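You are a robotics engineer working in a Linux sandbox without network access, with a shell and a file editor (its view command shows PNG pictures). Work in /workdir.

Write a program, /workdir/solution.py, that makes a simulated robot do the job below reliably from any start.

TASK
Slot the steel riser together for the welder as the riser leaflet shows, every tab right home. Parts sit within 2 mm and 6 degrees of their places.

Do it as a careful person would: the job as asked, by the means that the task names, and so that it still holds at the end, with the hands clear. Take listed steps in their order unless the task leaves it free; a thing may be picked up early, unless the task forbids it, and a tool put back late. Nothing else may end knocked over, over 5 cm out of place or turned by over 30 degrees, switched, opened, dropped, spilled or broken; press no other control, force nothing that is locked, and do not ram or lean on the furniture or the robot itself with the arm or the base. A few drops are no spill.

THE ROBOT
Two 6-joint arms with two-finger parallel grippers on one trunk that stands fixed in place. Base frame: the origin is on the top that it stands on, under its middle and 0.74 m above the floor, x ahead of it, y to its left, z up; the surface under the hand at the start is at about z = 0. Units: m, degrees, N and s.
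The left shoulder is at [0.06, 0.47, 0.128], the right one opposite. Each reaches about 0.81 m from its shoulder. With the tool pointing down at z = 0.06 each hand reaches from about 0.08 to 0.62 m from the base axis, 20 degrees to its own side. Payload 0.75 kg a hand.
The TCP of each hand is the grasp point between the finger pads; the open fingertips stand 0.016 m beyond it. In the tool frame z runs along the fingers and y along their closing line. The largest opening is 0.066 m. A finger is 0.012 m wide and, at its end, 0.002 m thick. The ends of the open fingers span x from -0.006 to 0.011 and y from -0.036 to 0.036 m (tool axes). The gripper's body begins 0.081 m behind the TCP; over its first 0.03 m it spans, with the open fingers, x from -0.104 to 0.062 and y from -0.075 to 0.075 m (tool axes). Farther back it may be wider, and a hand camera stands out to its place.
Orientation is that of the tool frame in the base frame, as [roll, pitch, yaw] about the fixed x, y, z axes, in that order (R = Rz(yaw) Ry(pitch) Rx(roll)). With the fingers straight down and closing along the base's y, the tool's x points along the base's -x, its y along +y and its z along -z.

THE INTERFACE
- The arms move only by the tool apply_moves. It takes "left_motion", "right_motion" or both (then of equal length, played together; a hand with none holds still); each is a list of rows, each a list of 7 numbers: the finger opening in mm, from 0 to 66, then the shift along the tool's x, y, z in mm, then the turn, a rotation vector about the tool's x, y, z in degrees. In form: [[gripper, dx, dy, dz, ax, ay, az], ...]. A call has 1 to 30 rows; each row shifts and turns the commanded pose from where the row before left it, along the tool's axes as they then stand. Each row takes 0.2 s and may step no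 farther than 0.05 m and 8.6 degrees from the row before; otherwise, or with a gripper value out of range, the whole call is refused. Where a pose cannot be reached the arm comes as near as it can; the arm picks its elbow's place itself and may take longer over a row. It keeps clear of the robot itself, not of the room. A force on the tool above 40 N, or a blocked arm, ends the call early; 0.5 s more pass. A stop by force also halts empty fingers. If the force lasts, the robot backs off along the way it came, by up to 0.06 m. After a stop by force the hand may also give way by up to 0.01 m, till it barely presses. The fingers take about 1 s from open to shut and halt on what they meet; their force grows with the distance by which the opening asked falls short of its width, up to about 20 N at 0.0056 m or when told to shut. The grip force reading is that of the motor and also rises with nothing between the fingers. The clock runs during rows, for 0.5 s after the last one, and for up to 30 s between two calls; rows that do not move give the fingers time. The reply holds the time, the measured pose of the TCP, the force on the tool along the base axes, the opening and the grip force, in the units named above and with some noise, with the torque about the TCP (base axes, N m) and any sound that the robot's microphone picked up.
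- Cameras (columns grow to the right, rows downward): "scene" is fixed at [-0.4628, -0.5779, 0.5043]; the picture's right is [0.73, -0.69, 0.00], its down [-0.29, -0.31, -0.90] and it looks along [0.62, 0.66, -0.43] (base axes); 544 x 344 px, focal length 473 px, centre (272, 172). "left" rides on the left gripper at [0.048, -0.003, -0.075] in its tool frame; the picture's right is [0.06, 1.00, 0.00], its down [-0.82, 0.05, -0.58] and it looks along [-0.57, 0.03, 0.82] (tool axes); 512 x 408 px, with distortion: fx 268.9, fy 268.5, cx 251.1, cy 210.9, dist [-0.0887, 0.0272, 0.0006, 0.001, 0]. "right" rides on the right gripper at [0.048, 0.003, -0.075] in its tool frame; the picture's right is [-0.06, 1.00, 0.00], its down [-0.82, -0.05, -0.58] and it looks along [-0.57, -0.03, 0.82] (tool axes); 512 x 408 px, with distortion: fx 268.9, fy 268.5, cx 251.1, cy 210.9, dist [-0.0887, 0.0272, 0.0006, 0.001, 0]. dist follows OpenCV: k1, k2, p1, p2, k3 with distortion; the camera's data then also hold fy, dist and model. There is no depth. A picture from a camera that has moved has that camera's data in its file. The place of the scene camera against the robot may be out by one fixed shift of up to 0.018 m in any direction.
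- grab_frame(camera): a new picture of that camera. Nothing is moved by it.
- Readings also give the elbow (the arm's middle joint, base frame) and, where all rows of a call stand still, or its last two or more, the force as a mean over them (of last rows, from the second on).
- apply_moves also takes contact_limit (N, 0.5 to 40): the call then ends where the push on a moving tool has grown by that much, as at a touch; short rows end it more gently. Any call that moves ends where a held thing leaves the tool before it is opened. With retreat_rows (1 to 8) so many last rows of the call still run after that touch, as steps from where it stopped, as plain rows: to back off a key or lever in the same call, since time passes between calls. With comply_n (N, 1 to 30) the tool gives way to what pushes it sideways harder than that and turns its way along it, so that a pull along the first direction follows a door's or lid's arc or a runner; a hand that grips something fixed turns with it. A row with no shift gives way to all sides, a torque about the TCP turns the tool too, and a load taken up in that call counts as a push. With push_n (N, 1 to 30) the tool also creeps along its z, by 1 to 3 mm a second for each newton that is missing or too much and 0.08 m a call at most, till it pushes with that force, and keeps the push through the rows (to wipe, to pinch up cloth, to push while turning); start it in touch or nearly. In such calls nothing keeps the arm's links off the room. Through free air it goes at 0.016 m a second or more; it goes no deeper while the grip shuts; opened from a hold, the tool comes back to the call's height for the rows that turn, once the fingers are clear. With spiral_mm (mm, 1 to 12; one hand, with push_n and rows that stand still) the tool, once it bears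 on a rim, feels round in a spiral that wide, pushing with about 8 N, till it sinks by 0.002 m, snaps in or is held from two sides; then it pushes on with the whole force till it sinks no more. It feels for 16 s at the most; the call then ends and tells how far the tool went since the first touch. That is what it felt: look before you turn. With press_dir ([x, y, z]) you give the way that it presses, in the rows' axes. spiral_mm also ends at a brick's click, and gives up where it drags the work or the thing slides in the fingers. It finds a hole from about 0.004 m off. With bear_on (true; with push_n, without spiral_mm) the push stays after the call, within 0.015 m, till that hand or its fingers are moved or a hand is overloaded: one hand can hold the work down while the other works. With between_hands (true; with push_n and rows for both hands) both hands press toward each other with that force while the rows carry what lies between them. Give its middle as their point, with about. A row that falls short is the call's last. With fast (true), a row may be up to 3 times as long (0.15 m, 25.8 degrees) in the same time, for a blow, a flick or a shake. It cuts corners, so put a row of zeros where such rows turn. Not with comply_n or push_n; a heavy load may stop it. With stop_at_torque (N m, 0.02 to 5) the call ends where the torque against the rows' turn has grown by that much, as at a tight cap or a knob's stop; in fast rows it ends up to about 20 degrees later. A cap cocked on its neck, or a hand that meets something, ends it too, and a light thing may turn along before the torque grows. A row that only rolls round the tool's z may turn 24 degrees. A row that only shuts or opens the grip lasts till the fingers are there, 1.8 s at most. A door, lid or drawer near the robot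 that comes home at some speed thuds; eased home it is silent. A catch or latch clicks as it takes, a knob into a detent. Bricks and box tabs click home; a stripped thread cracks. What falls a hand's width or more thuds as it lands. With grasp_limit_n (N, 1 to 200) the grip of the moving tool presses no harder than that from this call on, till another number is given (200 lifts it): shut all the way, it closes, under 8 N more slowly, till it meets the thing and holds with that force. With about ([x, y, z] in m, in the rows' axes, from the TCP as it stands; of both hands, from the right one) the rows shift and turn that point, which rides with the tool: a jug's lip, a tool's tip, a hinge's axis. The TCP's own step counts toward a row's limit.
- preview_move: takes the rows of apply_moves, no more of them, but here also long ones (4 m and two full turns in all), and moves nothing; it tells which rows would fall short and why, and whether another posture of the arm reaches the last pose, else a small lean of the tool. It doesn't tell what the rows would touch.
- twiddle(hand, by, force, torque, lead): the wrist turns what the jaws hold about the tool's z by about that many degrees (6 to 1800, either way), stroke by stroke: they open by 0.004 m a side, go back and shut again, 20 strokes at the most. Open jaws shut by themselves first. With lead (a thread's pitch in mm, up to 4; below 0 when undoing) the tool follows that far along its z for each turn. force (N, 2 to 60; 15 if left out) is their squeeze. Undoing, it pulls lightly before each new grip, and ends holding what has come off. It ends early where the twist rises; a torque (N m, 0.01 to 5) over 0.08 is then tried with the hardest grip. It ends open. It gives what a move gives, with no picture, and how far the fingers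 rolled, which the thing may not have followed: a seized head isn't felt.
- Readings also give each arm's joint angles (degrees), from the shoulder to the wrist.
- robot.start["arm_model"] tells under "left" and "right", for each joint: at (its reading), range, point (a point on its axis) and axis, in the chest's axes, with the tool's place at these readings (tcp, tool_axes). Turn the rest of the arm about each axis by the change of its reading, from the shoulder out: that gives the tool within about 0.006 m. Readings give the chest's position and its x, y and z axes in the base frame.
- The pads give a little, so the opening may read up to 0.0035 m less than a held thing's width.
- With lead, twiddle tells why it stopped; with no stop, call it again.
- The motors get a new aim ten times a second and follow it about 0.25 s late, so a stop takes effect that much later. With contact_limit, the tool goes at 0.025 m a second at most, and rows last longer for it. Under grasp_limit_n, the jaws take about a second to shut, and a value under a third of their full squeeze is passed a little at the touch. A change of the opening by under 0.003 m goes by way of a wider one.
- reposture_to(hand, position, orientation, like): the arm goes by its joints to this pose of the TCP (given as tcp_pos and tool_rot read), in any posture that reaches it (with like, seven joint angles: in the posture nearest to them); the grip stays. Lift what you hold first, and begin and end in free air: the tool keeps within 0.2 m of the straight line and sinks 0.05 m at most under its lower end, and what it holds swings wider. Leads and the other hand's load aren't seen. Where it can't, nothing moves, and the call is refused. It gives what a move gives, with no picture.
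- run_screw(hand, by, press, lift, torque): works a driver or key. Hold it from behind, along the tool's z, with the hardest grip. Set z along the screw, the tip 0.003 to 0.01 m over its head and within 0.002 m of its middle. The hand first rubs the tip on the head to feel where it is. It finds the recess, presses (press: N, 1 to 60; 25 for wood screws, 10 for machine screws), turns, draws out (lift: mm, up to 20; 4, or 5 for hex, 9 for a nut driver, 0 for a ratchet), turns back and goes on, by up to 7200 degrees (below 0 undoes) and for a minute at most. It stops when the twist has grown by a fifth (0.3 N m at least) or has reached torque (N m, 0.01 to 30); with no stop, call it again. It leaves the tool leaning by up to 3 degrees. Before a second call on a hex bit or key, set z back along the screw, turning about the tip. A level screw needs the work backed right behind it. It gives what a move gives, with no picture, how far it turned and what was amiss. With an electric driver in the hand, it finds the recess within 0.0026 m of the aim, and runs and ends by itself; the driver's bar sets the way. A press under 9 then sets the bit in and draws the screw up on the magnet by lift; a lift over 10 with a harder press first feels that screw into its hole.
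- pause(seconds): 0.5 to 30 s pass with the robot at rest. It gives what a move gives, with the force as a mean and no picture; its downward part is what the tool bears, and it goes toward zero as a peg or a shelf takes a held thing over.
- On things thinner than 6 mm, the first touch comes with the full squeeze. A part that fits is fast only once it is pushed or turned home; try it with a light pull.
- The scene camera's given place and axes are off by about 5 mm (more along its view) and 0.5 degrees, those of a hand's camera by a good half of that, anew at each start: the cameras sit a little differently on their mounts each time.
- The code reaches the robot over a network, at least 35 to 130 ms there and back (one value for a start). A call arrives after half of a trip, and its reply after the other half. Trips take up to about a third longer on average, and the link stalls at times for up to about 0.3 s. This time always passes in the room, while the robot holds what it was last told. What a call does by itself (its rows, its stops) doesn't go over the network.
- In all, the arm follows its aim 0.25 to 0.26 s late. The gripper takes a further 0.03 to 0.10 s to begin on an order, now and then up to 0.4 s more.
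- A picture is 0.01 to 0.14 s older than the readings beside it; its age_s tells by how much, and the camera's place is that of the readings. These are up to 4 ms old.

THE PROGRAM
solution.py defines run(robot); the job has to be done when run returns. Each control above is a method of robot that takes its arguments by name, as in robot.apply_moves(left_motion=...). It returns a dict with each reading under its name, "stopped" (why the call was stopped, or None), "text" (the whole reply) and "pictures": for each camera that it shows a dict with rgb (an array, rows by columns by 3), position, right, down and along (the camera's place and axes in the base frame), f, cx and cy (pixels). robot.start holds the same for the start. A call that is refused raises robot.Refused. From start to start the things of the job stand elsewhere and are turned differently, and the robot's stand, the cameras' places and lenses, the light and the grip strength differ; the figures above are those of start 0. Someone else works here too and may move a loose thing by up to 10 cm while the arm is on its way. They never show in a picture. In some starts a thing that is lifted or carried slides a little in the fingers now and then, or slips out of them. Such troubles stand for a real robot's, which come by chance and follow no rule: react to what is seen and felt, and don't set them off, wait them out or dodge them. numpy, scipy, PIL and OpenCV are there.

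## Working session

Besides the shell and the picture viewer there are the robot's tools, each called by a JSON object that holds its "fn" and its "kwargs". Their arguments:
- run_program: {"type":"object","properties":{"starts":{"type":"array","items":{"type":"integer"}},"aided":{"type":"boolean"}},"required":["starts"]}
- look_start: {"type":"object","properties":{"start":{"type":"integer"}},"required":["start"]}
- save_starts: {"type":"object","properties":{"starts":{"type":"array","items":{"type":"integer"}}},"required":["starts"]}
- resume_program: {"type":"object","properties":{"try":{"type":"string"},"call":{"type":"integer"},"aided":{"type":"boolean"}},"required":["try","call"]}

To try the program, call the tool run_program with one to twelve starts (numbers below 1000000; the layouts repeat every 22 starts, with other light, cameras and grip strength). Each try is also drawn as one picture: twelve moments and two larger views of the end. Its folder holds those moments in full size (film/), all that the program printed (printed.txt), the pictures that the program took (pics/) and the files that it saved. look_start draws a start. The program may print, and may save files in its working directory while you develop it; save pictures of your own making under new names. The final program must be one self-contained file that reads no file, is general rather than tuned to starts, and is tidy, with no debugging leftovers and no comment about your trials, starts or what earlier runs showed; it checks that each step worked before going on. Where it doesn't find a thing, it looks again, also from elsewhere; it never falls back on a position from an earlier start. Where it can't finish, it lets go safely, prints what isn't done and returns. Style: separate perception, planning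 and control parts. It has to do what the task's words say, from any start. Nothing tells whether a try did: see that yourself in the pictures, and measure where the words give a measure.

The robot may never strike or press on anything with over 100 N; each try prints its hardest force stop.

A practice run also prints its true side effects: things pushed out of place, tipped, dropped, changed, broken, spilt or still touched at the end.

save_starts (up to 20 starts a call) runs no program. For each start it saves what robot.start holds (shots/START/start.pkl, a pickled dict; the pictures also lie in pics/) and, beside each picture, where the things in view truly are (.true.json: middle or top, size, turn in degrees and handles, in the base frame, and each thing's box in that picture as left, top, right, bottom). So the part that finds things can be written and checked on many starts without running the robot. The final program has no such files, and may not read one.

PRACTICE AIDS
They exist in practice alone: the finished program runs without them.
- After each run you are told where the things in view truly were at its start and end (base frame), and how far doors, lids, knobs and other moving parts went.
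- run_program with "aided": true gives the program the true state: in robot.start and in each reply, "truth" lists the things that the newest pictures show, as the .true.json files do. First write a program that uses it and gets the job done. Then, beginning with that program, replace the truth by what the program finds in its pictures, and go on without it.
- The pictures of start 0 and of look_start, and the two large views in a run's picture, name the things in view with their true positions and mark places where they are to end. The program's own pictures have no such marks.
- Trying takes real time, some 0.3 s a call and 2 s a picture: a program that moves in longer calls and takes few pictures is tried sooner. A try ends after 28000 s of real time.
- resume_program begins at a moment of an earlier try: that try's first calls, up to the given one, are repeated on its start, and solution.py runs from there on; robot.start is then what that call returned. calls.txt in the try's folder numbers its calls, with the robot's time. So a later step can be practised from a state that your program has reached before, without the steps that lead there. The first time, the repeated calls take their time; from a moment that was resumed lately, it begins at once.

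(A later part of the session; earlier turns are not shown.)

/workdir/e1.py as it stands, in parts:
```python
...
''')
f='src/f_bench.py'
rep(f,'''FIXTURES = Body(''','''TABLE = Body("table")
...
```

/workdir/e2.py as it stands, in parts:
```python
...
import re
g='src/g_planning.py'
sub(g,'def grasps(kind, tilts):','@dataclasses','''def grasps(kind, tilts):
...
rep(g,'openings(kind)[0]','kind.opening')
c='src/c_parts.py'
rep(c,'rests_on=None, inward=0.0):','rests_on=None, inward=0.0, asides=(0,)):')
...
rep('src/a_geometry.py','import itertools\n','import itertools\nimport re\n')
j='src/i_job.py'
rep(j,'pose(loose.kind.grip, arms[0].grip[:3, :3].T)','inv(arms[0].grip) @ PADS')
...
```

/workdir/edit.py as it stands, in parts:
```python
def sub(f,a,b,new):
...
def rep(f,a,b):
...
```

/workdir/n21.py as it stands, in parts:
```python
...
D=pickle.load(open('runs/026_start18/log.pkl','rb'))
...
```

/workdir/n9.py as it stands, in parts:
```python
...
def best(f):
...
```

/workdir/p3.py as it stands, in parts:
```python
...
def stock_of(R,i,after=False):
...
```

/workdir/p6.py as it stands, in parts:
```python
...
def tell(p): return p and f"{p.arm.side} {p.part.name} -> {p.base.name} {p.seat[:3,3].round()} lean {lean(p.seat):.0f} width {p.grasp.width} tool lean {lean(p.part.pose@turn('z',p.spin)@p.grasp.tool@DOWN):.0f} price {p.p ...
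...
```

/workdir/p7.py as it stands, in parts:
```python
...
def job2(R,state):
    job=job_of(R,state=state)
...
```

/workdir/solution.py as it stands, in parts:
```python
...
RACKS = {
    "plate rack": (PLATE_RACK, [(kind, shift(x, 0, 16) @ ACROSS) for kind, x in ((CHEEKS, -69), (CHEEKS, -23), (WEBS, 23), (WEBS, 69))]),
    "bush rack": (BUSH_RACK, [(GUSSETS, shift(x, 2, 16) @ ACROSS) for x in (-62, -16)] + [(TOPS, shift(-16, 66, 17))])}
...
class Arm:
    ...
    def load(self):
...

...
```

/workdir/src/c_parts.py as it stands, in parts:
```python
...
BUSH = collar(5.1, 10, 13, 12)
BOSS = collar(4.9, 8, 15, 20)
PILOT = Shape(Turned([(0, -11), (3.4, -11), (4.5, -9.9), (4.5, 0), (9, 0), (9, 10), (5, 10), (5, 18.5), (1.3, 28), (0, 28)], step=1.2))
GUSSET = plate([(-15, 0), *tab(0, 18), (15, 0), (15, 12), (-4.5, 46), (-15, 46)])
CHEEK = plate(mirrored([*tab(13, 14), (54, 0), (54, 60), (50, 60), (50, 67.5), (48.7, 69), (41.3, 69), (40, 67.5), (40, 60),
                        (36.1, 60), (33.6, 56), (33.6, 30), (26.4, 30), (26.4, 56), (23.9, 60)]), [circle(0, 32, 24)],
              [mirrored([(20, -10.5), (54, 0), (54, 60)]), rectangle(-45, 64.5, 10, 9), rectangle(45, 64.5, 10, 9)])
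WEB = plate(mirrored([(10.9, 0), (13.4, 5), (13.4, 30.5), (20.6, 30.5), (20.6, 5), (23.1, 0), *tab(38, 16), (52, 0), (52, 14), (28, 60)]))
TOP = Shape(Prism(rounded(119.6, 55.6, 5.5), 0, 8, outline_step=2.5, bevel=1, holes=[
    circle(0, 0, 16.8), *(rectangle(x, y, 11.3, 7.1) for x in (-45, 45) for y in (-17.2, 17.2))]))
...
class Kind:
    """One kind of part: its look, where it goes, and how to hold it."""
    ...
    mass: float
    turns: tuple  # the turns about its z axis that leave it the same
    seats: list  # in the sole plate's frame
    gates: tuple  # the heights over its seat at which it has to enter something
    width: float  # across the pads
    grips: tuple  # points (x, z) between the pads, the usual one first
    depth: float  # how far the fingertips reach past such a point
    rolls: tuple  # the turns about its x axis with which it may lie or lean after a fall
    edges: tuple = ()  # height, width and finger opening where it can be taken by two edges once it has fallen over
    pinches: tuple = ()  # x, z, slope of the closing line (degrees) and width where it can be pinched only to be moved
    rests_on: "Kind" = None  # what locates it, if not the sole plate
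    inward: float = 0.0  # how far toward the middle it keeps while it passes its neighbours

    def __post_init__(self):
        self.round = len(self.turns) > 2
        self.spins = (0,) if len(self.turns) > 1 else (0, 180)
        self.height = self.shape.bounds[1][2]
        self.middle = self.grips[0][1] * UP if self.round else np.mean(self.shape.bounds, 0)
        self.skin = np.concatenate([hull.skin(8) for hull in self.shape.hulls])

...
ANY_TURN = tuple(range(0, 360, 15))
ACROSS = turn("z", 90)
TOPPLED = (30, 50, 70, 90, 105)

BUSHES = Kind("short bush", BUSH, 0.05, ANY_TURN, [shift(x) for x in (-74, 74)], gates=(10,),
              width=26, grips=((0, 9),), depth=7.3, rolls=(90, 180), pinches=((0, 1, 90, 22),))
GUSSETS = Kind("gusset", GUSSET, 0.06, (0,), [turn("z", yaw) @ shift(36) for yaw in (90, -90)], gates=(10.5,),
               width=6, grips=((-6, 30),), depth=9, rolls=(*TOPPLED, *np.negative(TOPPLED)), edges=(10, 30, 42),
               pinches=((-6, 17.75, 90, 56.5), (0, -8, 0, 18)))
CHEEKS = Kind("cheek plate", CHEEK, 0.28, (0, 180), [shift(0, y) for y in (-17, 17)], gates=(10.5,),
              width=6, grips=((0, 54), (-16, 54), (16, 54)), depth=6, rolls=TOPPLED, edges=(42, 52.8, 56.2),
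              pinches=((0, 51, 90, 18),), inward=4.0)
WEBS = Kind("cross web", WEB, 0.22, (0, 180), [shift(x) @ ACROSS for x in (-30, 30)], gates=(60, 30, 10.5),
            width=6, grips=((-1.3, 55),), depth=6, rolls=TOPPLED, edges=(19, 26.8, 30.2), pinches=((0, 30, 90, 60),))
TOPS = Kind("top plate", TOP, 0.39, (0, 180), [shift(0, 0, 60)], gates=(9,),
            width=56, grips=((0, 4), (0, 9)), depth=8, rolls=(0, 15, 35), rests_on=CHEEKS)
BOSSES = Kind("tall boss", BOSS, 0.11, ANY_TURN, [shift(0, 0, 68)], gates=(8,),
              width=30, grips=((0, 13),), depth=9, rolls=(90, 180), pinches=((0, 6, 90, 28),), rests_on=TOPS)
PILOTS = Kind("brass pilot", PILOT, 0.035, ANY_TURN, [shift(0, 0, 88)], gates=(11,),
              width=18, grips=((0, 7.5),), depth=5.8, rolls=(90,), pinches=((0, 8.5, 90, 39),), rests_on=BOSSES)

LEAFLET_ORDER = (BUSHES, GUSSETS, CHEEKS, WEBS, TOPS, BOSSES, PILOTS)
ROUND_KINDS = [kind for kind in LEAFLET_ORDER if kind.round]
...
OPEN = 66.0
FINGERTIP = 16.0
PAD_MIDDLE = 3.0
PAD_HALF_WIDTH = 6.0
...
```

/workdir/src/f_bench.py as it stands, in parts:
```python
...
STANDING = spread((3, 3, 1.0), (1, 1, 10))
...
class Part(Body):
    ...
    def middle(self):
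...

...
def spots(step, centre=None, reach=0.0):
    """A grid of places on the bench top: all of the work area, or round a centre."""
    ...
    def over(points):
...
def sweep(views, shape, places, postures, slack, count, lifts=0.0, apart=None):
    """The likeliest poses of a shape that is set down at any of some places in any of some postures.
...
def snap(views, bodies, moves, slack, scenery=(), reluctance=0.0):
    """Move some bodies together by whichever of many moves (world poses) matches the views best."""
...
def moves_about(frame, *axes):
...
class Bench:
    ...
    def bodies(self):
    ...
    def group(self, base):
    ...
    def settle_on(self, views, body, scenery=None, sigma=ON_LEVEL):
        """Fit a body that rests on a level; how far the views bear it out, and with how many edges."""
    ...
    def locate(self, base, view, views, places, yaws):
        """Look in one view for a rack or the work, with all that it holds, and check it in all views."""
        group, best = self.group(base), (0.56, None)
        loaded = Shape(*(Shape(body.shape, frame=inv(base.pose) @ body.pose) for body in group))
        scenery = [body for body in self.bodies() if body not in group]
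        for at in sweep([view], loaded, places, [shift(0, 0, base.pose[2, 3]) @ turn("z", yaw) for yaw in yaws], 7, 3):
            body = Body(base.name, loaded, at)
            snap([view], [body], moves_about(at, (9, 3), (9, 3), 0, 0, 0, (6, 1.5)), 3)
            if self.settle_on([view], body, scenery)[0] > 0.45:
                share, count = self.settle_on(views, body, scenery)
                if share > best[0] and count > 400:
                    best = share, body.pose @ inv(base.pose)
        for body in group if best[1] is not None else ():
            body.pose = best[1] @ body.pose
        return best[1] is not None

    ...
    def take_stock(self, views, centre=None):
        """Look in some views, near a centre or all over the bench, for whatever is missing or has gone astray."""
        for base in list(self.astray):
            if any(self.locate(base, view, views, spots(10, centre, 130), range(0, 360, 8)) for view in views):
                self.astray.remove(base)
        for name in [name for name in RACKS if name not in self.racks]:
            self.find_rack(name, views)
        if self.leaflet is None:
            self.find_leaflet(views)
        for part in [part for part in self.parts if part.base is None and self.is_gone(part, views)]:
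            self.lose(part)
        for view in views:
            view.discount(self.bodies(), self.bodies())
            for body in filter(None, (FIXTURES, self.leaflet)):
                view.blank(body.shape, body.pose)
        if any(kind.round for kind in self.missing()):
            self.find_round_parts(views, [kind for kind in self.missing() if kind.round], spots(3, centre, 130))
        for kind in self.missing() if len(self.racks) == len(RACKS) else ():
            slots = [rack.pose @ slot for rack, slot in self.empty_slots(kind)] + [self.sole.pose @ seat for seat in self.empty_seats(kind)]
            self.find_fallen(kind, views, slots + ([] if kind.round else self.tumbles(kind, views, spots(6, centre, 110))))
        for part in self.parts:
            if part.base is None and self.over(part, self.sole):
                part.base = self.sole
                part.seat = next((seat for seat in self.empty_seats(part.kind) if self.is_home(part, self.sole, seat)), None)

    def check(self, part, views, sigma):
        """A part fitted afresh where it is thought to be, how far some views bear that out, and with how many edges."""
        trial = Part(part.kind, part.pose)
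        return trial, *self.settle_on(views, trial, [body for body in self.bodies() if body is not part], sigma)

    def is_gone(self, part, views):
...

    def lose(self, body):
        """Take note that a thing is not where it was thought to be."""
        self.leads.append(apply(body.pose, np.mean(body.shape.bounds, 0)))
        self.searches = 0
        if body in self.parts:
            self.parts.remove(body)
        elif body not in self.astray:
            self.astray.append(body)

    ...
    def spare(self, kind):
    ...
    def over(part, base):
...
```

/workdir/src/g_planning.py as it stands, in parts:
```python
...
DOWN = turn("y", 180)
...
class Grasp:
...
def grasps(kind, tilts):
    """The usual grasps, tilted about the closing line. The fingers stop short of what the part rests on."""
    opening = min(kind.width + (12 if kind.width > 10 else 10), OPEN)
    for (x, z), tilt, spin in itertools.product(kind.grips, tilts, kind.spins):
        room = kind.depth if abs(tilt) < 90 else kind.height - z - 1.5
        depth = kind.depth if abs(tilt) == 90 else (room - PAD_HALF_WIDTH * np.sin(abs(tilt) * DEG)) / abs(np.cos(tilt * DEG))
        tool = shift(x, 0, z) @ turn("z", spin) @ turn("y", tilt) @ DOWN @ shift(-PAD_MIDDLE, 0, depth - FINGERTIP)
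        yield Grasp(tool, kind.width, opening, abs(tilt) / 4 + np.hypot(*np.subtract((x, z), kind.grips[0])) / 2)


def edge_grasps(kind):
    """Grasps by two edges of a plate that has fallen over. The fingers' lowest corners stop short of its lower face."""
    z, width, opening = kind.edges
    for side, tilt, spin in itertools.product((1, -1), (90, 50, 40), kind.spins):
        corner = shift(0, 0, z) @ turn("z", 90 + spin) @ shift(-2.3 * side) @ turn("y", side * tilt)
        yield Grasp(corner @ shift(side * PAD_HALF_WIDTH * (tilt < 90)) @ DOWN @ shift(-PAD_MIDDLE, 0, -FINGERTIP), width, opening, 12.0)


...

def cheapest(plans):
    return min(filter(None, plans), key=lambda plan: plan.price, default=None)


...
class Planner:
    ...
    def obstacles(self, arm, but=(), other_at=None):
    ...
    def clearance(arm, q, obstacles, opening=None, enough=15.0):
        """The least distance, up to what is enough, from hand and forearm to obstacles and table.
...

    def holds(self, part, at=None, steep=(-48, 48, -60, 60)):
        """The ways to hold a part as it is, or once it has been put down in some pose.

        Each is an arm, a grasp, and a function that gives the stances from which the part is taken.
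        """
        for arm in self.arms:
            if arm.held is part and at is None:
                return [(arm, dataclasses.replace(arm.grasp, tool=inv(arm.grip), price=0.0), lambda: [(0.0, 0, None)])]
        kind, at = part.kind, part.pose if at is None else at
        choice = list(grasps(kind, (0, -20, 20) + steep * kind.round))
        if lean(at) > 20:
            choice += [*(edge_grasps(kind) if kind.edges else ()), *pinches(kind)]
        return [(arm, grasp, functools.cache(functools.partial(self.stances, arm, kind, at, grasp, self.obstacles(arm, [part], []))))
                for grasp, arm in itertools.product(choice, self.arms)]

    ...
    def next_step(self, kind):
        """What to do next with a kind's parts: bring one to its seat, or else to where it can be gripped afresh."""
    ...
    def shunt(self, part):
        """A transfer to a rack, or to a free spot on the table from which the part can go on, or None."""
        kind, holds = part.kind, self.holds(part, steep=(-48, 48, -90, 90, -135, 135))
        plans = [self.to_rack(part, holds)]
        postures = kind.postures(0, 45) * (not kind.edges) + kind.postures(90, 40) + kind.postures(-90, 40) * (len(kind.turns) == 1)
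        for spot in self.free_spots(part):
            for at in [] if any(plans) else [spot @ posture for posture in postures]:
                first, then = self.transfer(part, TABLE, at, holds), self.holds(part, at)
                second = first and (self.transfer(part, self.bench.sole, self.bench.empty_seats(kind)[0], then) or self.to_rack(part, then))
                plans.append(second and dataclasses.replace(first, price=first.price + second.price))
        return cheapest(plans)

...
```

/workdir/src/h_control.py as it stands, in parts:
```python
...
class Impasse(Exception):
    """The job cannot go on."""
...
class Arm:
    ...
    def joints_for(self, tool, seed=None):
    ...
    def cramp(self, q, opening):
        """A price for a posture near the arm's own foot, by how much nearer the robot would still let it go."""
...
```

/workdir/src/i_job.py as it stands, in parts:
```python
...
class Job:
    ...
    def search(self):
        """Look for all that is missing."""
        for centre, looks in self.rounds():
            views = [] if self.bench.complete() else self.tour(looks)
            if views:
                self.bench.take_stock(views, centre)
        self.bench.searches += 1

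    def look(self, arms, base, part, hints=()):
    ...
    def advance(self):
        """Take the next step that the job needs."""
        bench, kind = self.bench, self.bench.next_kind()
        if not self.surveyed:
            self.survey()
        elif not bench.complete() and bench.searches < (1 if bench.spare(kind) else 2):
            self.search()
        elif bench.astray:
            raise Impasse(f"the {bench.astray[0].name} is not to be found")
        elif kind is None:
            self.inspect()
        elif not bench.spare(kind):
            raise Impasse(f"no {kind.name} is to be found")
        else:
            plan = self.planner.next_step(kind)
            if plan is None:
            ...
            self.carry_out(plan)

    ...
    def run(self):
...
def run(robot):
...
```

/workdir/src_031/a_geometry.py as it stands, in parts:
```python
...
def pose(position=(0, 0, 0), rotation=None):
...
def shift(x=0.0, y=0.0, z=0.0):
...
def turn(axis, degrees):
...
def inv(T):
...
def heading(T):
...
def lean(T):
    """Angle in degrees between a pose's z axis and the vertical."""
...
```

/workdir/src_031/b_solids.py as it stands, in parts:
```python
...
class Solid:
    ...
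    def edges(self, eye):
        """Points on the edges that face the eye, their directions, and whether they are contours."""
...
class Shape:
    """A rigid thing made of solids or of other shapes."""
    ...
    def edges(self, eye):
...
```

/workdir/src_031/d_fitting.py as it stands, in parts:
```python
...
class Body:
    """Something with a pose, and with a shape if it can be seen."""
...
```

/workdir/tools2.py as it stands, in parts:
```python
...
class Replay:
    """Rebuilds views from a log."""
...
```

View /workdir/runs/034_start18/film.png

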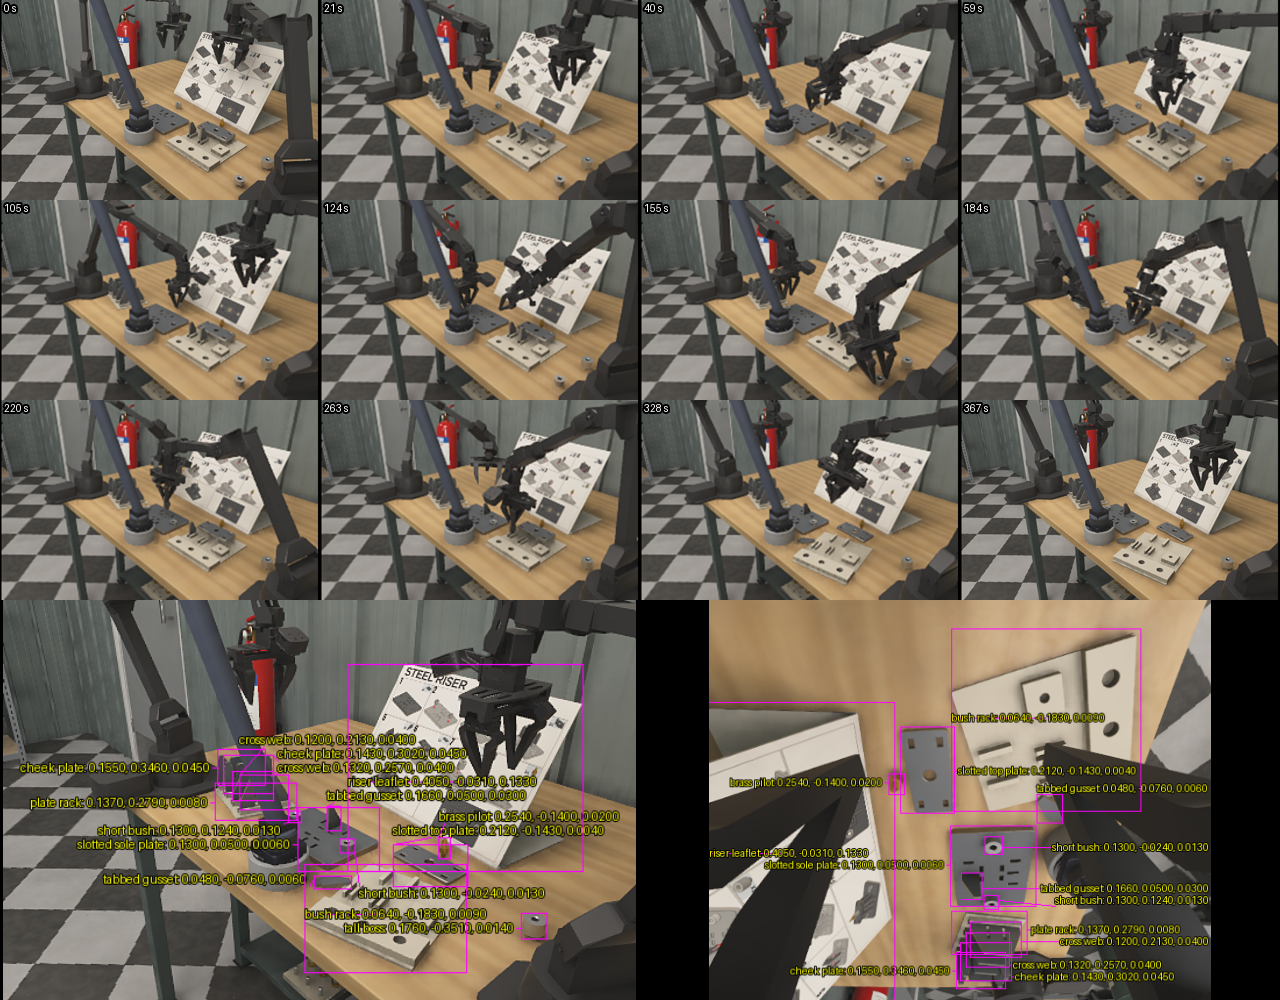

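```bash
cd /workdir && cat > p5.py <<'E'
from p3 import *
from multiprocessing import Pool
def one(run):
    R=Replay(run); out=[]
    for i in range(0 if '034' in run else 1,len(R.D['stocks'])):
        b,views,c=stock_of(R,i)
        for p in [b.sole,*b.racks.values()]:
            t=copy.copy(p); s,n=b.settle_on(views,t,[x for x in b.bodies() if x is not p],STANDING)
            if n>100: out.append((round(float(s),2),p.name,round(n),run[5:],i))
    return out
o=sorted(sum(Pool(2).map(one,sorted(glob.glob('runs/031_*')+['runs/030_start23','runs/030_start33','runs/034_start18'])),[]))
print(len(o),*o[:12],sep='\n')
E
python p5.py
```

```text
158
(0.15, 'bush rack', 1796, '034_start18', 1)
(0.48, 'plate rack', 134, '031_start1', 9)
(0.55, 'plate rack', 713, '031_start1', 1)
(0.56, 'plate rack', 769, '031_start1', 7)
(0.57, 'plate rack', 354, '031_start17', 5)
(0.57, 'plate rack', 384, '031_start17', 2)
(0.58, 'plate rack', 748, '031_start17', 1)
(0.59, 'plate rack', 138, '031_start1', 8)
(0.59, 'plate rack', 1100, '031_start1', 3)
(0.61, 'plate rack', 445, '031_start1', 2)
(0.62, 'bush rack', 154, '031_start2', 2)
(0.62, 'plate rack', 1230, '031_start1', 6)
```

```bash
cd /workdir && python - <<'E'
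from edit import *
rep('src/f_bench.py','''        for part in [part for part in self.parts if part.base is None and self.is_gone(part, views)]:
            self.lose(part)
''','')
rep('src/f_bench.py','''        for base in list(self.astray):
''','''        for body in (self.sole, *self.racks.values(), *(part for part in self.parts if part.base is None)):
            _, share, count = self.check(body, views, STANDING)
            if count > 100 and share < 0.4 and body not in self.astray:
                self.lose(body)
        for base in list(self.astray):
''')
sub('src/f_bench.py','    def check(self, part','    def lose(self','''    def check(self, body, views, sigma):
        """A body fitted afresh where it is thought to be, how far some views bear that out, and with how many edges."""
        trial = copy.copy(body)
        return trial, *self.settle_on(views, trial, [other for other in self.bodies() if other is not body], sigma)

''')
rep('src/i_job.py','''        elif bench.astray:
            raise Impasse(f"the {bench.astray[0].name} is not to be found")
''','')
rep('src/i_job.py','''        self.bench.searches += 1
''','''        self.bench.astray.clear()
        self.bench.searches += 1
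''')
E
cat > p8.py <<'E'
from p7 import *
R=Replay('runs/034_start18'); b,views,c=stock_of(R,1); b.take_stock(views,c)
print(b.astray,[(p.name,p.pose[:3,3].round(),round(heading(p.pose)),round(lean(p.pose))) for p in b.bodies() if getattr(p,'seat',None) is None and p.pose[1,3]<0])
job=job2(R,R.D['stocks'][1]['after']); job.bench.__dict__.update(b.__dict__); pl=job.planner; part=job.bench.spare(GUSSETS)[0]
print(tell(pl.next_step(GUSSETS)))
for arm,g,picks in job.planner.holds(part,steep=(-48, 48, -90, 90, -135, 135)):
        tool=part.pose@g.tool
        if tool[2,2]<-0.45:
            q=arm.joints_for(tool); obs=job.planner.obstacles(arm,[part],[])
            print('  ',arm.side,g.width,round(lean(tool@DOWN)),[(round(p),y,arm.cramp(q,g.opening)) for p,y,q in picks()], q is not None and [(o.name,round(job.planner.clearance(arm,q,[o],g.opening,10),1)) for o in obs if job.planner.clearance(arm,q,[o],g.opening,10)<1][:3])
E
python p8.py | sed 's/np.float64//g' | cut -c1-420
```

```text
[<tools2.Body object at 0x7f3b1b456b10>] [('leaflet', array([314., -21.,   1.]), -98, 1), ('bush rack', array([ 131., -175.,    0.]), -90, 0), ('top plate', array([ 198., -159.,   17.]), -90, 2), ('brass pilot', array([ 256., -141.,   11.]), 13, 0), ('tall boss', array([ 178., -352.,    9.]), -7, 0), ('gusset', array([ 35., -67.,   5.]), 57, 83)]
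None
   left 30 7 [] [('robot', (-17.0)), ('bush rack', (-0.4))]
   right 30 7 [] [('robot', (-17.0)), ('bush rack', (-0.4))]
   left 30 33 [] False
   right 30 33 [] [('bush rack', (-1.9))]
   left 30 43 [] False
   right 30 43 [] [('bush rack', (-3.3))]
   left 30 7 [] [('robot', (-17.7)), ('bush rack', (-0.5))]
   right 30 7 [] [('robot', (-17.7)), ('bush rack', (-0.5))]
   left 30 33 [] False
   right 30 33 [] [('bush rack', (-2.9))]
   left 30 43 [] False
   right 30 43 [] [('bush rack', (-4.6)), ('top plate', (-3.6))]
   left 56.5 7 [] [('robot', (-16.9)), ('sole plate', (0.5)), ('leaflet', (0.5))]
   right 56.5 7 [] [('robot', (-16.9)), ('sole plate', (0.5)), ('leaflet', (0.5))]
   left 56.5 7 [] [('robot', (-16.7)), ('bush rack', (-5.5))]
   right 56.5 7 [] [('robot', (-16.7)), ('bush rack', (-5.5))]
   left 56.5 7 [] [('robot', (-15.9)), ('sole plate', (0.6)), ('leaflet', (0.6))]
   right 56.5 7 [] [('robot', (-15.9)), ('sole plate', (0.6)), ('leaflet', (0.6))]
   left 56.5 7 [] [('robot', (-15.6)), ('bush rack', (-5.2))]
   right 56.5 7 [] [('robot', (-15.6)), ('bush rack', (-5.2))]
   left 18 7 [] [('robot', (-16.7)), ('sole plate', (-0.0)), ('leaflet', (-0.0))]
   right 18 7 [] [('robot', (-16.7)), ('sole plate', (-0.0)), ('leaflet', (-0.0))]
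   left 18 7 [] [('robot', (-17.1))]
   right 18 7 [] [('robot', (-17.1))]
   left 18 7 [] [('robot', (-17.1)), ('sole plate', (-0.2)), ('leaflet', (-0.2))]
   right 18 7 [] [('robot', (-17.1)), ('sole plate', (-0.2)), ('leaflet', (-0.2))]
   left 18 7 [] [('robot', (-16.4))]
   right 18 7 [] [('robot', (-16.4))]
```

```bash
cd /workdir && python - <<'E'
from edit import *
sub('src/g_planning.py','def edge_grasps(kind):','def cheapest(plans):','''def pinches(kind, places, tilts):
    """Grasps from the side of a part that has fallen over. The fingers' lowest corners reach a little past its middle."""
    for (k, (x, z, slope, width, opening)), side, tilt, spin, short in itertools.product(enumerate(places), (1, -1), tilts, (90, -90), (0, 1.5)):
        corner = shift(x, 0, z) @ turn("y", slope) @ turn("z", spin) @ shift(side * (short - (6.5 if kind.round else 2.3)))
        tool = corner @ turn("y", side * tilt) @ shift(side * PAD_HALF_WIDTH * np.sign(90 - tilt)) @ DOWN @ shift(-PAD_MIDDLE, 0, -FINGERTIP)
        yield Grasp(tool, width, opening, 12 + 4 * k + 5 * short)


''')
sub('src/g_planning.py','    def holds(self','        return [(arm, grasp, functools.cache','''    def holds(self, part, at=None, anyhow=False):
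        """The ways to hold a part, as it is or once it has been put down in some pose: for fitting it, or anyhow.

        Each is an arm, a grasp, and a function that gives the stances from which the part is taken.
        """
        for arm in self.arms:
            if arm.held is part and at is None:
                return [(arm, dataclasses.replace(arm.grasp, tool=inv(arm.grip), price=0.0), lambda: [(0.0, 0, None)])]
        kind, at = part.kind, part.pose if at is None else at
        steep = (-48, 48, -90, 90, -135, 135) if anyhow else (-48, 48, -60, 60)
        choice = list(grasps(kind, (0, -20, 20) + steep * kind.round))
        if lean(at) > 20 and anyhow:
            choice += pinches(kind, kind.pinches, (90,) + (50, 40, 125) * kind.thin)
        elif lean(at) > 20 and kind.thin:
            choice += pinches(kind, kind.pinches[:1], (50, 40))
''')
rep('src/g_planning.py',"self.holds(part, steep=(-48, 48, -90, 90, -135, 135))","self.holds(part, anyhow=True)")
rep('src/g_planning.py',"(not kind.edges)","(not kind.thin)")
rep('src/g_planning.py',"(12 if kind.width > 10 else 10)","(10 if kind.thin else 12)")
sub('src/c_parts.py','    edges: tuple = ()','    rests_on:','''    pinches: tuple = ()  # where it can be taken once it lies: x, z, slope of the closing line, width and finger opening
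''')
rep('src/c_parts.py','''        self.round = len(self.turns) > 2
''','''        self.round, self.thin = len(self.turns) > 2, self.width < 10
''')
sub('src/c_parts.py','BUSHES = Kind(','LEAFLET_ORDER =','''BUSHES = Kind("short bush", BUSH, 0.05, ANY_TURN, [shift(x) for x in (-74, 74)], gates=(10,),
              width=26, grips=((0, 9),), depth=7.3, rolls=(90, 180), pinches=((0, 1, 90, 22, 32),))
GUSSETS = Kind("gusset", GUSSET, 0.06, (0,), [turn("z", yaw) @ shift(36) for yaw in (90, -90)], gates=(10.5,),
               width=6, grips=((-6, 30),), depth=9, rolls=(*TOPPLED, *np.negative(TOPPLED)),
               pinches=((0, 10, 0, 30, 42), (-6, 17.75, 90, 56.5, OPEN), (0, -8, 0, 18, 28)))
CHEEKS = Kind("cheek plate", CHEEK, 0.28, (0, 180), [shift(0, y) for y in (-17, 17)], gates=(10.5,),
              width=6, grips=((0, 54), (-16, 54), (16, 54)), depth=6, rolls=TOPPLED,
              pinches=((0, 42, 0, 52.8, 56.2), (0, 51, 90, 18, 28)), inward=4.0)
WEBS = Kind("cross web", WEB, 0.22, (0, 180), [shift(x) @ ACROSS for x in (-30, 30)], gates=(60, 30, 10.5),
            width=6, grips=((-1.3, 55),), depth=6, rolls=TOPPLED, pinches=((0, 19, 0, 26.8, 30.2), (0, 30, 90, 60, OPEN)))
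TOPS = Kind("top plate", TOP, 0.39, (0, 180), [shift(0, 0, 60)], gates=(9,),
            width=56, grips=((0, 4), (0, 9)), depth=8, rolls=(0, 15, 35), rests_on=CHEEKS)
BOSSES = Kind("tall boss", BOSS, 0.11, ANY_TURN, [shift(0, 0, 68)], gates=(8,),
              width=30, grips=((0, 13),), depth=9, rolls=(90, 180), pinches=((0, 6, 90, 28, 38),), rests_on=TOPS)
PILOTS = Kind("brass pilot", PILOT, 0.035, ANY_TURN, [shift(0, 0, 88)], gates=(11,),
              width=18, grips=((0, 7.5),), depth=5.8, rolls=(90,), pinches=((0, 8.5, 90, 39, 49),), rests_on=BOSSES)

''')
E
sed -i 's/steep=(-48, 48, -90, 90, -135, 135)/anyhow=True/' p7.py p8.py; python p7.py | grep -v '^ ' | cut -c1-130; time python p8.py | head -2 | sed 's/np.float64//g' | cut -c1-420
```

```text
Traceback (most recent call last):
  File "/workdir/p7.py", line 1, in <module>
    from p6 import *
  File "/workdir/p6.py", line 1, in <module>
    from p3 import *
  File "/workdir/p3.py", line 1, in <module>
    from tools2 import *
  File "/workdir/tools2.py", line 2, in <module>
    loadsrc(globals())
    ~~~~~~~^^^^^^^^^^^
  File "/workdir/tools.py", line 8, in loadsrc
    if os.path.basename(f)[0]<=upto: exec(compile(open(f).read(),f,'exec'),g)
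                                     ~~~~^^^^^^^^^^^^^^^^^^^^^^^^^^^^^^^^^^^^
  File "/workdir/src/c_parts.py", line 94, in <module>
    pinches=((0, 10, 0, 30, 42), (-6, 17.75, 90, 56.5, OPEN), (0, -8, 0, 18, 28)))
                                                       ^^^^
NameError: name 'OPEN' is not defined
Traceback (most recent call last):
  File "/workdir/p8.py", line 1, in <module>
    from p7 import *
  File "/workdir/p7.py", line 1, in <module>
    from p6 import *
  File "/workdir/p6.py", line 1, in <module>
    from p3 import *
  File "/workdir/p3.py", line 1, in <module>
    from tools2 import *
  File "/workdir/tools2.py", line 2, in <module>
    loadsrc(globals())
    ~~~~~~~^^^^^^^^^^^
  File "/workdir/tools.py", line 8, in loadsrc
    if os.path.basename(f)[0]<=upto: exec(compile(open(f).read(),f,'exec'),g)
                                     ~~~~^^^^^^^^^^^^^^^^^^^^^^^^^^^^^^^^^^^^
  File "/workdir/src/c_parts.py", line 94, in <module>
    pinches=((0, 10, 0, 30, 42), (-6, 17.75, 90, 56.5, OPEN), (0, -8, 0, 18, 28)))
                                                       ^^^^
NameError: name 'OPEN' is not defined

real	0m0.836s
user	0m0.988s
sys	0m0.046s
```

```bash
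cd /workdir && sed -i 's/56.5, OPEN)/56.5, 66)/; s/90, 60, OPEN)/90, 60, 66)/' src/c_parts.py && python p7.py | grep -v '^ ' | cut -c1-130; time python p8.py | head -2 | sed 's/np.float64//g' | cut -c1-420
cat > p9.py <<'E'
from p7 import *
R=Replay('runs/034_start18'); b,views,c=stock_of(R,1); base=b.racks['bush rack']; group=b.group(base)
for nm,shape in (('loaded',Shape(*(Shape(body.shape, frame=inv(base.pose) @ body.pose) for body in group))),('bare',base.shape)):
  scenery=[x for x in b.bodies() if x not in group]
  for view in views:
    for at in sweep([view],shape,spots(10,c,130),[turn('z',y) for y in range(0,360,8)],7,2):
        body=Body('',shape,at); snap([view],[body],moves_about(at,(9,3),(9,3),0,0,0,(6,1.5)),3)
        s1=b.settle_on([view],body,scenery); print(nm,body.pose[:3,3].round(),round(heading(body.pose)),np.round(s1,2),np.round(b.settle_on(views,body,scenery),2))
E
python p9.py
```

```text
031_start18 right gusset -> table [ 265. -326.    3.] lean 90 width 18 tool lean 45 price 77 4 [[  -0.02   -0.04    1.    106.91]
031_start13 right tall boss -> sole plate [ 0.  0. 68.] lean 0 width 30 tool lean 42 price 42 1 [[   0.14    0.     -0.99   35.72]
[<tools2.Body object at 0x7f52fad869f0>] [('leaflet', array([314., -21.,   1.]), -98, 1), ('bush rack', array([ 131., -175.,    0.]), -90, 0), ('top plate', array([ 198., -159.,   17.]), -90, 2), ('brass pilot', array([ 256., -141.,   11.]), 13, 0), ('tall boss', array([ 178., -352.,    9.]), -7, 0), ('gusset', array([ 35., -67.,   5.]), 57, 83)]
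right gusset -> table [ 295. -344.    3.] lean 90 width 18 tool lean 33 price 74
loaded [  65. -184.    0.] -76 [  0.51 665.65] [   0.49 2531.54]
loaded [  67. -185.    1.] 104 [  0.27 700.44] [   0.27 2457.67]
loaded [ 115. -162.    0.] 105 [  0.32 809.05] [   0.25 2764.75]
loaded [ 248. -113.    0.] 104 [  0.23 477.48] [   0.18 2089.92]
loaded [  49. -107.   -1.] 103 [  0.31 562.88] [   0.25 2341.88]
loaded [  65. -184.   -0.] -76 [  0.44 596.5 ] [   0.49 2531.63]
loaded [  65. -185.    1.] -76 [  0.54 668.68] [   0.49 2531.61]
loaded [ 125. -211.    0.] -80 [  0.24 628.7 ] [   0.18 2729.78]
bare [  65. -184.    0.] -76 [  0.86 444.93] [   0.82 1635.73]
bare [  66. -186.    2.] 104 [  0.34 509.25] [   0.31 1874.4 ]
bare [ 117. -170.   -0.] 104 [  0.42 489.93] [   0.33 1929.63]
bare [  65. -184.    1.] -76 [  0.84 395.4 ] [   0.82 1635.75]
bare [  65. -184.   -0.] -76 [  0.81 352.42] [   0.82 1635.72]
bare [  68. -184.   -1.] 106 [  0.27 466.  ] [   0.31 1870.37]
bare [  65. -185.    0.] -76 [  0.89 443.95] [   0.82 1635.14]
bare [ 116. -171.   -1.] 104 [  0.34 489.63] [   0.33 1929.53]
real	0m24.953s
user	0m24.963s
sys	0m0.183s
```

```bash
cd /workdir && python - <<'E'
from edit import *
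sub('src/f_bench.py','        for body in (self.sole, *self.racks.values(), *(part','        for name in [name for name in RACKS','''        self.review([self.sole, *self.racks.values()], views, 0.3)
        for base in list(self.astray):
            if any(self.locate(base, view, views, spots(10, centre, 130), range(0, 360, 8)) for view in views):
                self.astray.remove(base)
        self.review([part for part in self.parts if part.base is None], views, 0.4)
        self.review([part for part in self.parts if part.seat is None and part.base not in (None, *self.astray)], views, 0.3)
''')
rep('src/f_bench.py','''    def lose(self, body):''','''    def review(self, bodies, views, least):
        """Count as lost those of some bodies that the views show well and do not bear out."""
        for body in bodies:
            _, share, count = self.check(body, views, STANDING)
            if count > 100 and share < least and body not in self.astray:
                self.lose(body)

    def lose(self, body):''')
rep('src/f_bench.py','''                share, count = self.settle_on(views, body, scenery)
                if share > best[0] and count > 400:
''','''                share, count = self.settle_on(views, body, scenery)
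                share = max(share, self.settle_on(views, Body(base.name, base.shape, body.pose), [*scenery, body])[0])
                if share > best[0] and count > 400:
''')
rep('src/f_bench.py','''with all that it holds, and check it in all views."""''','''with all that it holds, and check it in all views, also as if bare."""''')
E
time python p8.py | head -2 | sed 's/np.float64//g' | cut -c1-420
cat > t4.py <<'E'

RESUME=('031_start13',749)
E
cat src/*.py exlib4.py t4.py > solution.py
```

```text
[] [('leaflet', array([314., -21.,   1.]), -98, 1), ('bush rack', array([  65., -184.,    0.]), -76, 0), ('brass pilot', array([ 256., -141.,   11.]), 13, 0), ('tall boss', array([ 178., -352.,    9.]), -7, 0), ('gusset', array([ 35., -67.,   5.]), 57, 85), ('top plate', array([ 213., -143.,    0.]), -91, 1)]
right gusset -> sole plate [ 0. 36.  0.] lean 0 width 30 tool lean 45 price 36
real	0m27.793s
user	0m27.823s
sys	0m0.154s
```

{"fn": "resume_program", "kwargs": {"try": "031_start13", "call": 749, "aided": true}}

```text
start 13: the program ran to its end; ended at 1058 s after 173 calls; force stops 0; side effects: none; picture: runs/035_start13/film.png
truly, at the start (base frame, m): cheek plate middle [0.082, 0.326, 0.045], turned 8.0 degrees; cross web middle [0.094, 0.235, 0.04], turned 8.0 degrees; tabbed gusset middle [0.132, -0.113, 0.034], turned 0.0 degrees; short bush middle [0.178, -0.389, 0.011], turned -165.0 degrees; cheek plate middle [0.088, 0.281, 0.045], turned 8.0 degrees; cross web middle [0.101, 0.19, 0.04], turned 8.0 degrees; tabbed gusset middle [0.132, -0.159, 0.034], turned 0.0 degrees; short bush middle [0.233, -0.325, 0.011], turned -31.0 degrees; slotted top plate middle [0.196, -0.159, 0.021], turned -90.0 degrees; tall boss middle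 [0.057, -0.313, 0.014], turned 55.0 degrees; brass pilot middle [0.245, 0.007, 0.02], turned 1.0 degrees; riser leaflet middle [0.416, -0.023, 0.133], turned -81.0 degrees; slotted sole plate middle [0.13, 0.05, 0.006], turned -90.0 degrees; plate rack middle [0.091, 0.258, 0.008], turned -82.0 degrees; bush rack middle [0.13, -0.175, 0.009], turned -90.0 degrees
truly, at the end (base frame, m): cheek plate middle [0.147, 0.05, 0.041], turned 90.0 degrees; cross web middle [0.13, 0.08, 0.036], turned 0.0 degrees; tabbed gusset middle [0.094, 0.05, 0.03], turned 180.0 degrees; short bush middle [0.13, 0.124, 0.013], turned 102.0 degrees; cheek plate middle [0.113, 0.05, 0.041], turned 90.0 degrees; cross web middle [0.13, 0.02, 0.036], turned 0.0 degrees; tabbed gusset middle [0.166, 0.05, 0.03], turned 0.0 degrees; short bush middle [0.13, -0.024, 0.013], turned 10.0 degrees; slotted top plate middle [0.13, 0.051, 0.076], turned -90.0 degrees; tall boss middle [0.131, 0.051, 0.086], turned -79.0 degrees; brass pilot middle [0.131, 0.05, 0.109], turned -13.0 degrees; plate rack middle [0.091, 0.264, 0.008], turned -82.0 degrees; bush rack middle [0.13, -0.175, 0.009], turned -90.0 degrees; black rest button middle [0.274, -0.438, 0.023], turned -90.0 degrees; blue heel post middle [0.328, -0.438, 0.027], turned -90.0 degrees; slotted sole plate middle [0.13, 0.05, 0.006], turned -90.0 degrees
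All parts of the riser are home.
```

```bash
cd /workdir && grep -E '^(HOME|TROUBLE|STOP|END|STOCK|DROP|SETDOWN|FEEL|AMISS|PICK|  take)' runs/035_start13/ex.txt | cut -c1-230; cat > t4.py <<'E'

RESUME=('031_start0',734)
def trial(job):
    job.bench.leads=[np.array([160,10,140.])]
    job.run()
E
python - <<'E'
import pickle
S=pickle.load(open('/workdir/runs/031_start0/log.pkl','rb'))['snaps']
for k in (733,734): print(k,[a['held'] for a in S[k]['arms']],S[k]['last_seen'])
E
cat src/*.py exlib4.py t4.py > solution.py
```

```text
STOCK 0 [863s #758] 4 views [  59.9 -248.4   83.8] found [('l boss', [36.0, -312.0, 16.0], 90, False)] missing [] cpu 5
PICK [874s #769] tall boss right [  35.9 -312.3   15.5] seat table [ 284.4 -212.2   15. ] lean 30 width 28 price 33
  take [892s #783] width 27.8 (0.3 0.0 0.5 | 0.0 -0.5 0.0)
SETDOWN [895s #787] [ 284.4 -212.2   15. ] 90.0
PICK [915s #805] tall boss right [ 284.4 -212.2   15. ] seat sole plate [ 0.  0. 68.] lean 42 width 30 price 20
  take [931s #819] width 28.8 (-0.3 0.0 0.9 | 0.0 0.0 0.0)
HOME [972s #856] tall boss [1.6 0.5 0.2]
PICK [972s #856] brass pilot left [242.8   6.8  11.6] seat sole plate [ 0.  0. 88.] lean 0 width 18 price 10
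  take [999s #872] width 16.6 (0.1 0.0 0.9 | 0.0 0.1 0.0)
HOME [1039s #912] brass pilot [0.7 0.6 0.6]
AMISS [1045s #916] 2 []
AMISS [1051s #920] 2 []
END [1058s #922] real 1158
733 [None, 14] None
734 [None, None] [160.05054157   9.93651816 141.67095801]
```

{"fn": "resume_program", "kwargs": {"try": "031_start0", "call": 734, "aided": true}}

```text
start 0: the program ran to its end; ended at 1227 s after 271 calls; force stops 1, the hardest at 41 N; side effects: none; picture: runs/036_start0/film.png
truly, at the start (base frame, m): cheek plate middle [0.107, 0.336, 0.045], turned 20.0 degrees; cross web middle [0.138, 0.25, 0.04], turned 20.0 degrees; tabbed gusset middle [0.132, -0.113, 0.034], turned 0.0 degrees; short bush middle [-0.005, -0.214, 0.011], turned 165.0 degrees; cheek plate middle [0.122, 0.293, 0.045], turned 20.0 degrees; cross web middle [0.154, 0.206, 0.04], turned 20.0 degrees; tabbed gusset middle [0.132, -0.159, 0.034], turned 0.0 degrees; short bush middle [-0.013, -0.124, 0.011], turned 166.0 degrees; slotted top plate middle [0.196, -0.159, 0.021], turned -90.0 degrees; tall boss middle [0.316, -0.312, 0.014], turned 169.0 degrees; brass pilot middle [0.264, -0.102, 0.02], turned 85.0 degrees; riser leaflet middle [0.402, -0.012, 0.133], turned -94.0 degrees; bush rack middle [0.13, -0.175, 0.009], turned -90.0 degrees; slotted sole plate middle [0.13, 0.05, 0.006], turned -90.0 degrees; plate rack middle [0.13, 0.271, 0.008], turned -70.0 degrees; red guide post middle [0.436, -0.438, 0.043], turned -90.0 degrees
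truly, at the end (base frame, m): cheek plate middle [0.147, 0.05, 0.041], turned 90.0 degrees; cross web middle [0.13, 0.02, 0.036], turned 0.0 degrees; tabbed gusset middle [0.094, 0.05, 0.03], turned -180.0 degrees; short bush middle [0.13, -0.024, 0.013], turned 136.0 degrees; cheek plate middle [0.113, 0.05, 0.041], turned 90.0 degrees; cross web middle [0.13, 0.08, 0.036], turned 0.0 degrees; tabbed gusset middle [0.166, 0.05, 0.03], turned 0.0 degrees; short bush middle [0.13, 0.124, 0.013], turned 159.0 degrees; slotted top plate middle [0.13, 0.051, 0.076], turned -90.0 degrees; tall boss middle [0.13, 0.051, 0.086], turned -126.0 degrees; brass pilot middle [0.288, -0.122, 0.009], turned -14.0 degrees; plate rack middle [0.129, 0.275, 0.008], turned -71.0 degrees; bush rack middle [0.13, -0.175, 0.009], turned -90.0 degrees; black rest button middle [0.274, -0.438, 0.023], turned -90.0 degrees; slotted sole plate middle [0.13, 0.05, 0.006], turned -90.0 degrees; blue heel post middle [0.328, -0.438, 0.027], turned -90.0 degrees
Giving up: no brass pilot can be brought to its seat.
Not fitted: brass pilot.
```

```bash
cd /workdir && cut -c1-250 runs/036_start0/ex.txt | grep -v '^    creep' | head -50
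```

```text
RESUMED 031_start0 734 [array([ 0. , -0.1,  0. ]), array([-0.3,  0. ,  0.1])]
STOCK 0 [916s #752] 8 views [160.  10. 140.] found [('l boss', [273.0, -99.0, 14.0], 90, False)] missing ['brass pilot'] cpu 11
STOCK 1 [951s #766] 6 views [160.  10. 140.] found [] missing ['brass pilot'] cpu 5
STOCK 2 [974s #776] 4 views [263.9 -99.   19.7] found [] missing ['brass pilot'] cpu 5
STOCK 3 [995s #786] 4 views [263.9 -99.   19.7] found [(' pilot', [291.0, -111.0, 9.0], 90, False)] missing [] cpu 5
PICK [1024s #830] tall boss right [273.3 -99.   13.9] seat table [ 132.2 -317.7   15. ] lean 15 width 28 price 42
  look 0 [1028s #832] 0.74 0.74 h1 cam 1.6 moved (0.9 1.0 -0.3 | 0.0 0.0 -0.0) cpu 0.1
  look 1 [1031s #837] 0.75 0.75 h1 cam 0.2 moved (-0.1 0.1 -0.1 | 0.2 -0.1 -0.0) cpu 0.1
  take [1038s #844] width 27.7 (-0.3 0.0 0.6 | 0.0 -0.2 0.0)
SETDOWN [1041s #848] [ 132.2 -317.7   15. ] 90.0
    sink False -0.3,0.7,7.7f0 0.5,0.6,5.8f-0 -0.8,-0.3,2.8f-0 -0.4,-0.4,0.7f-0
    sink True 0.2,0.4,5.5f1 0.1,-0.0,4.8f4 0.2,0.3,4.6f16 0.7,1.6,3.6f16 0.9,2.1,3.0f16
PICK [1059s #867] tall boss right [ 132.2 -317.7   15. ] seat sole plate [ 0.  0. 68.] lean 42 width 30 price 20
  look 2 [1063s #869] 0.24 0.24 h1 cam 0.9 moved (0.1 2.2 2.5 | -3.2 -0.3 -0.0) cpu 0.1
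TROUBLE [1063s #869] the tall boss is not where it was
STOCK 4 [1085s #883] 4 views [ 138.1 -318.8   15. ] found [('l boss', [135.0, -305.0, 15.0], 90, False)] missing [] cpu 3
PICK [1090s #886] tall boss right [ 134.7 -305.    14.8] seat sole plate [ 0.  0. 68.] lean 42 width 30 price 23
  look 3 [1097s #888] 0.73 0.73 h1 cam 0.5 moved (0.2 -0.1 -0.3 | -0.3 -0.0 0.0) cpu 0.1
  look 4 [1100s #893] 0.75 0.75 h1 cam 0.2 moved (0.0 0.0 0.5 | -0.1 0.1 0.0) cpu 0.1
  take [1108s #901] width 28.9 (-0.0 0.0 0.8 | 0.0 0.1 0.0)
PLACE [1111s #905]
STOP [1111s #906] apply_moves stopped in row 10 (right hand): the held thing left the tool; the commanded pose is now the measured one ["right joints allow a turn about the tool's z of: [320.0, -20.0]", 'stopped in row 10 (right hand): the held thing
TROUBLE [1114s #906] the right arm was stopped: stopped in row 10 (right hand): the held thing left the tool; the commanded pose is now the measured one
STOCK 5 [1133s #916] 4 views [ 164.4 -288.6  139.6] found [('l boss', [223.0, -355.0, 16.0], 90, False)] missing [] cpu 5
PICK [1139s #919] tall boss right [ 222.7 -354.7   15.6] seat sole plate [ 0.  0. 68.] lean 30 width 30 price 69
  look 5 [1142s #921] 0.54 0.54 h1 cam 0.3 moved (-0.1 -0.0 -0.4 | -0.1 -0.2 0.0) cpu 0.1
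  look 6 [1147s #928] 0.54 0.54 h1 cam 0.4 moved (0.2 0.1 -0.2 | -0.1 -0.0 0.0) cpu 0.1
STOP [1152s #935] apply_moves None ["right hand out of reach, approached as far as the arm can: row 1 (row 1: the arm would meet the robot's body; short by 0.001 m and 0.0 degrees)", "right joints allow a turn about the tool's z of: [0.0, -30.0]"]
STOP [1153s #936] apply_moves None ["right hand out of reach, approached as far as the arm can: row 1 (row 1: the arm would meet the robot's body; short by 0.001 m and 0.0 degrees)", "right joints allow a turn about the tool's z of: [0.0, -30.0]"]
STOP [1155s #938] apply_moves stopped in row 1 (right hand): the force on the tool passed its limit at 41 N (the readings are from after the stop) (hand on the robot's body); the commanded pose is now the measured one ["right joints allow a turn abou
TROUBLE [1156s #938] the right arm was stopped: stopped in row 1 (right hand): the force on the tool passed its limit at 41 N (the readings are from after the stop) (hand on the robot's body); the commanded pose is now the measured one
PICK [1161s #945] tall boss right [ 223.4 -354.8   15.6] seat sole plate [ 0.  0. 68.] lean 30 width 30 price 84
  look 7 [1163s #947] 0.56 0.56 h1 cam 0.2 moved (-0.1 0.0 0.2 | 0.3 0.2 -0.0) cpu 0.1
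  look 8 [1168s #954] 0.53 0.53 h1 cam 0.3 moved (0.1 -0.1 -0.3 | -0.6 -0.1 0.0) cpu 0.1
STOP [1174s #962] apply_moves None ["right hand out of reach, approached as far as the arm can: row 1 (row 1: the arm would meet the robot's body; short by 0.001 m and 0.0 degrees)", "right joints allow a turn about the tool's z of: [0.0, -30.0]"]
STOP [1175s #963] apply_moves None ["right hand out of reach, approached as far as the arm can: row 1 (row 1: the arm would meet the robot's body; short by 0.001 m and 0.0 degrees)", "right joints allow a turn about the tool's z of: [0.0, -30.0]"]
  take [1178s #965] width 29.3 (0.8 0.0 0.4 | 0.0 0.3 0.0)
PLACE [1181s #969]
  look 9 [1191s #973] 0.87 0.79 h2 cam 0.3 0.3 slip (0.2 0.1 -0.4 | -0.0 0.6 -0.1) seat (-0.1 0.3 24.6 | 0.1 -0.1 -0.2) cpu 1.5
  look 10 [1194s #976] 0.87 0.79 h2 cam 0.1 0.2 slip (-0.1 -0.0 0.1 | -0.0 0.2 -0.0) seat (-0.3 -0.1 22.0 | 0.2 0.1 -0.0) cpu 1.0
    sink False -0.3,-0.2,8.6f-0 0.7,-0.2,5.3f0 1.0,0.1,3.0f-0 0.7,0.3,0.3f-0
  look 11 [1198s #982] 0.87 0.81 h2 cam 0.2 0.2 slip (0.0 0.0 -0.1 | 0.0 -0.2 0.0) seat (-0.2 0.3 11.7 | 0.1 -0.3 0.0) cpu 1.0
    sink True -0.8,0.1,11.1f0 -0.2,-0.3,9.0f0 0.5,0.2,7.8f-0 -0.0,-0.3,5.3f-0 -0.4,-0.2,2.1f0 -0.3,0.1,2.0f1 -0.2,0.2,2.0f2 0.2,1.0,2.1f6 -0.0,0.9,2.0f4 0.1,1.0,2.0f5 -0.0,1.1,2.0f5
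  look 12 [1209s #995] 0.88 0.75 h3 cam 0.2 0.2 slip (0.0 -0.0 -0.2 | 0.0 -0.5 0.0) seat (-0.7 -0.1 0.7 | -0.0 0.2 0.1) cpu 1.3
  look 13 [1216s #1003] 0.87 0.75 h2 cam 0.4 0.3 seat (-0.6 0.0 0.5 | 0.1 0.2 0.0) cpu 1.0
HOME [1216s #1003] tall boss [0.6 0.5 0.2]
END [1227s #1005] real 1423
```

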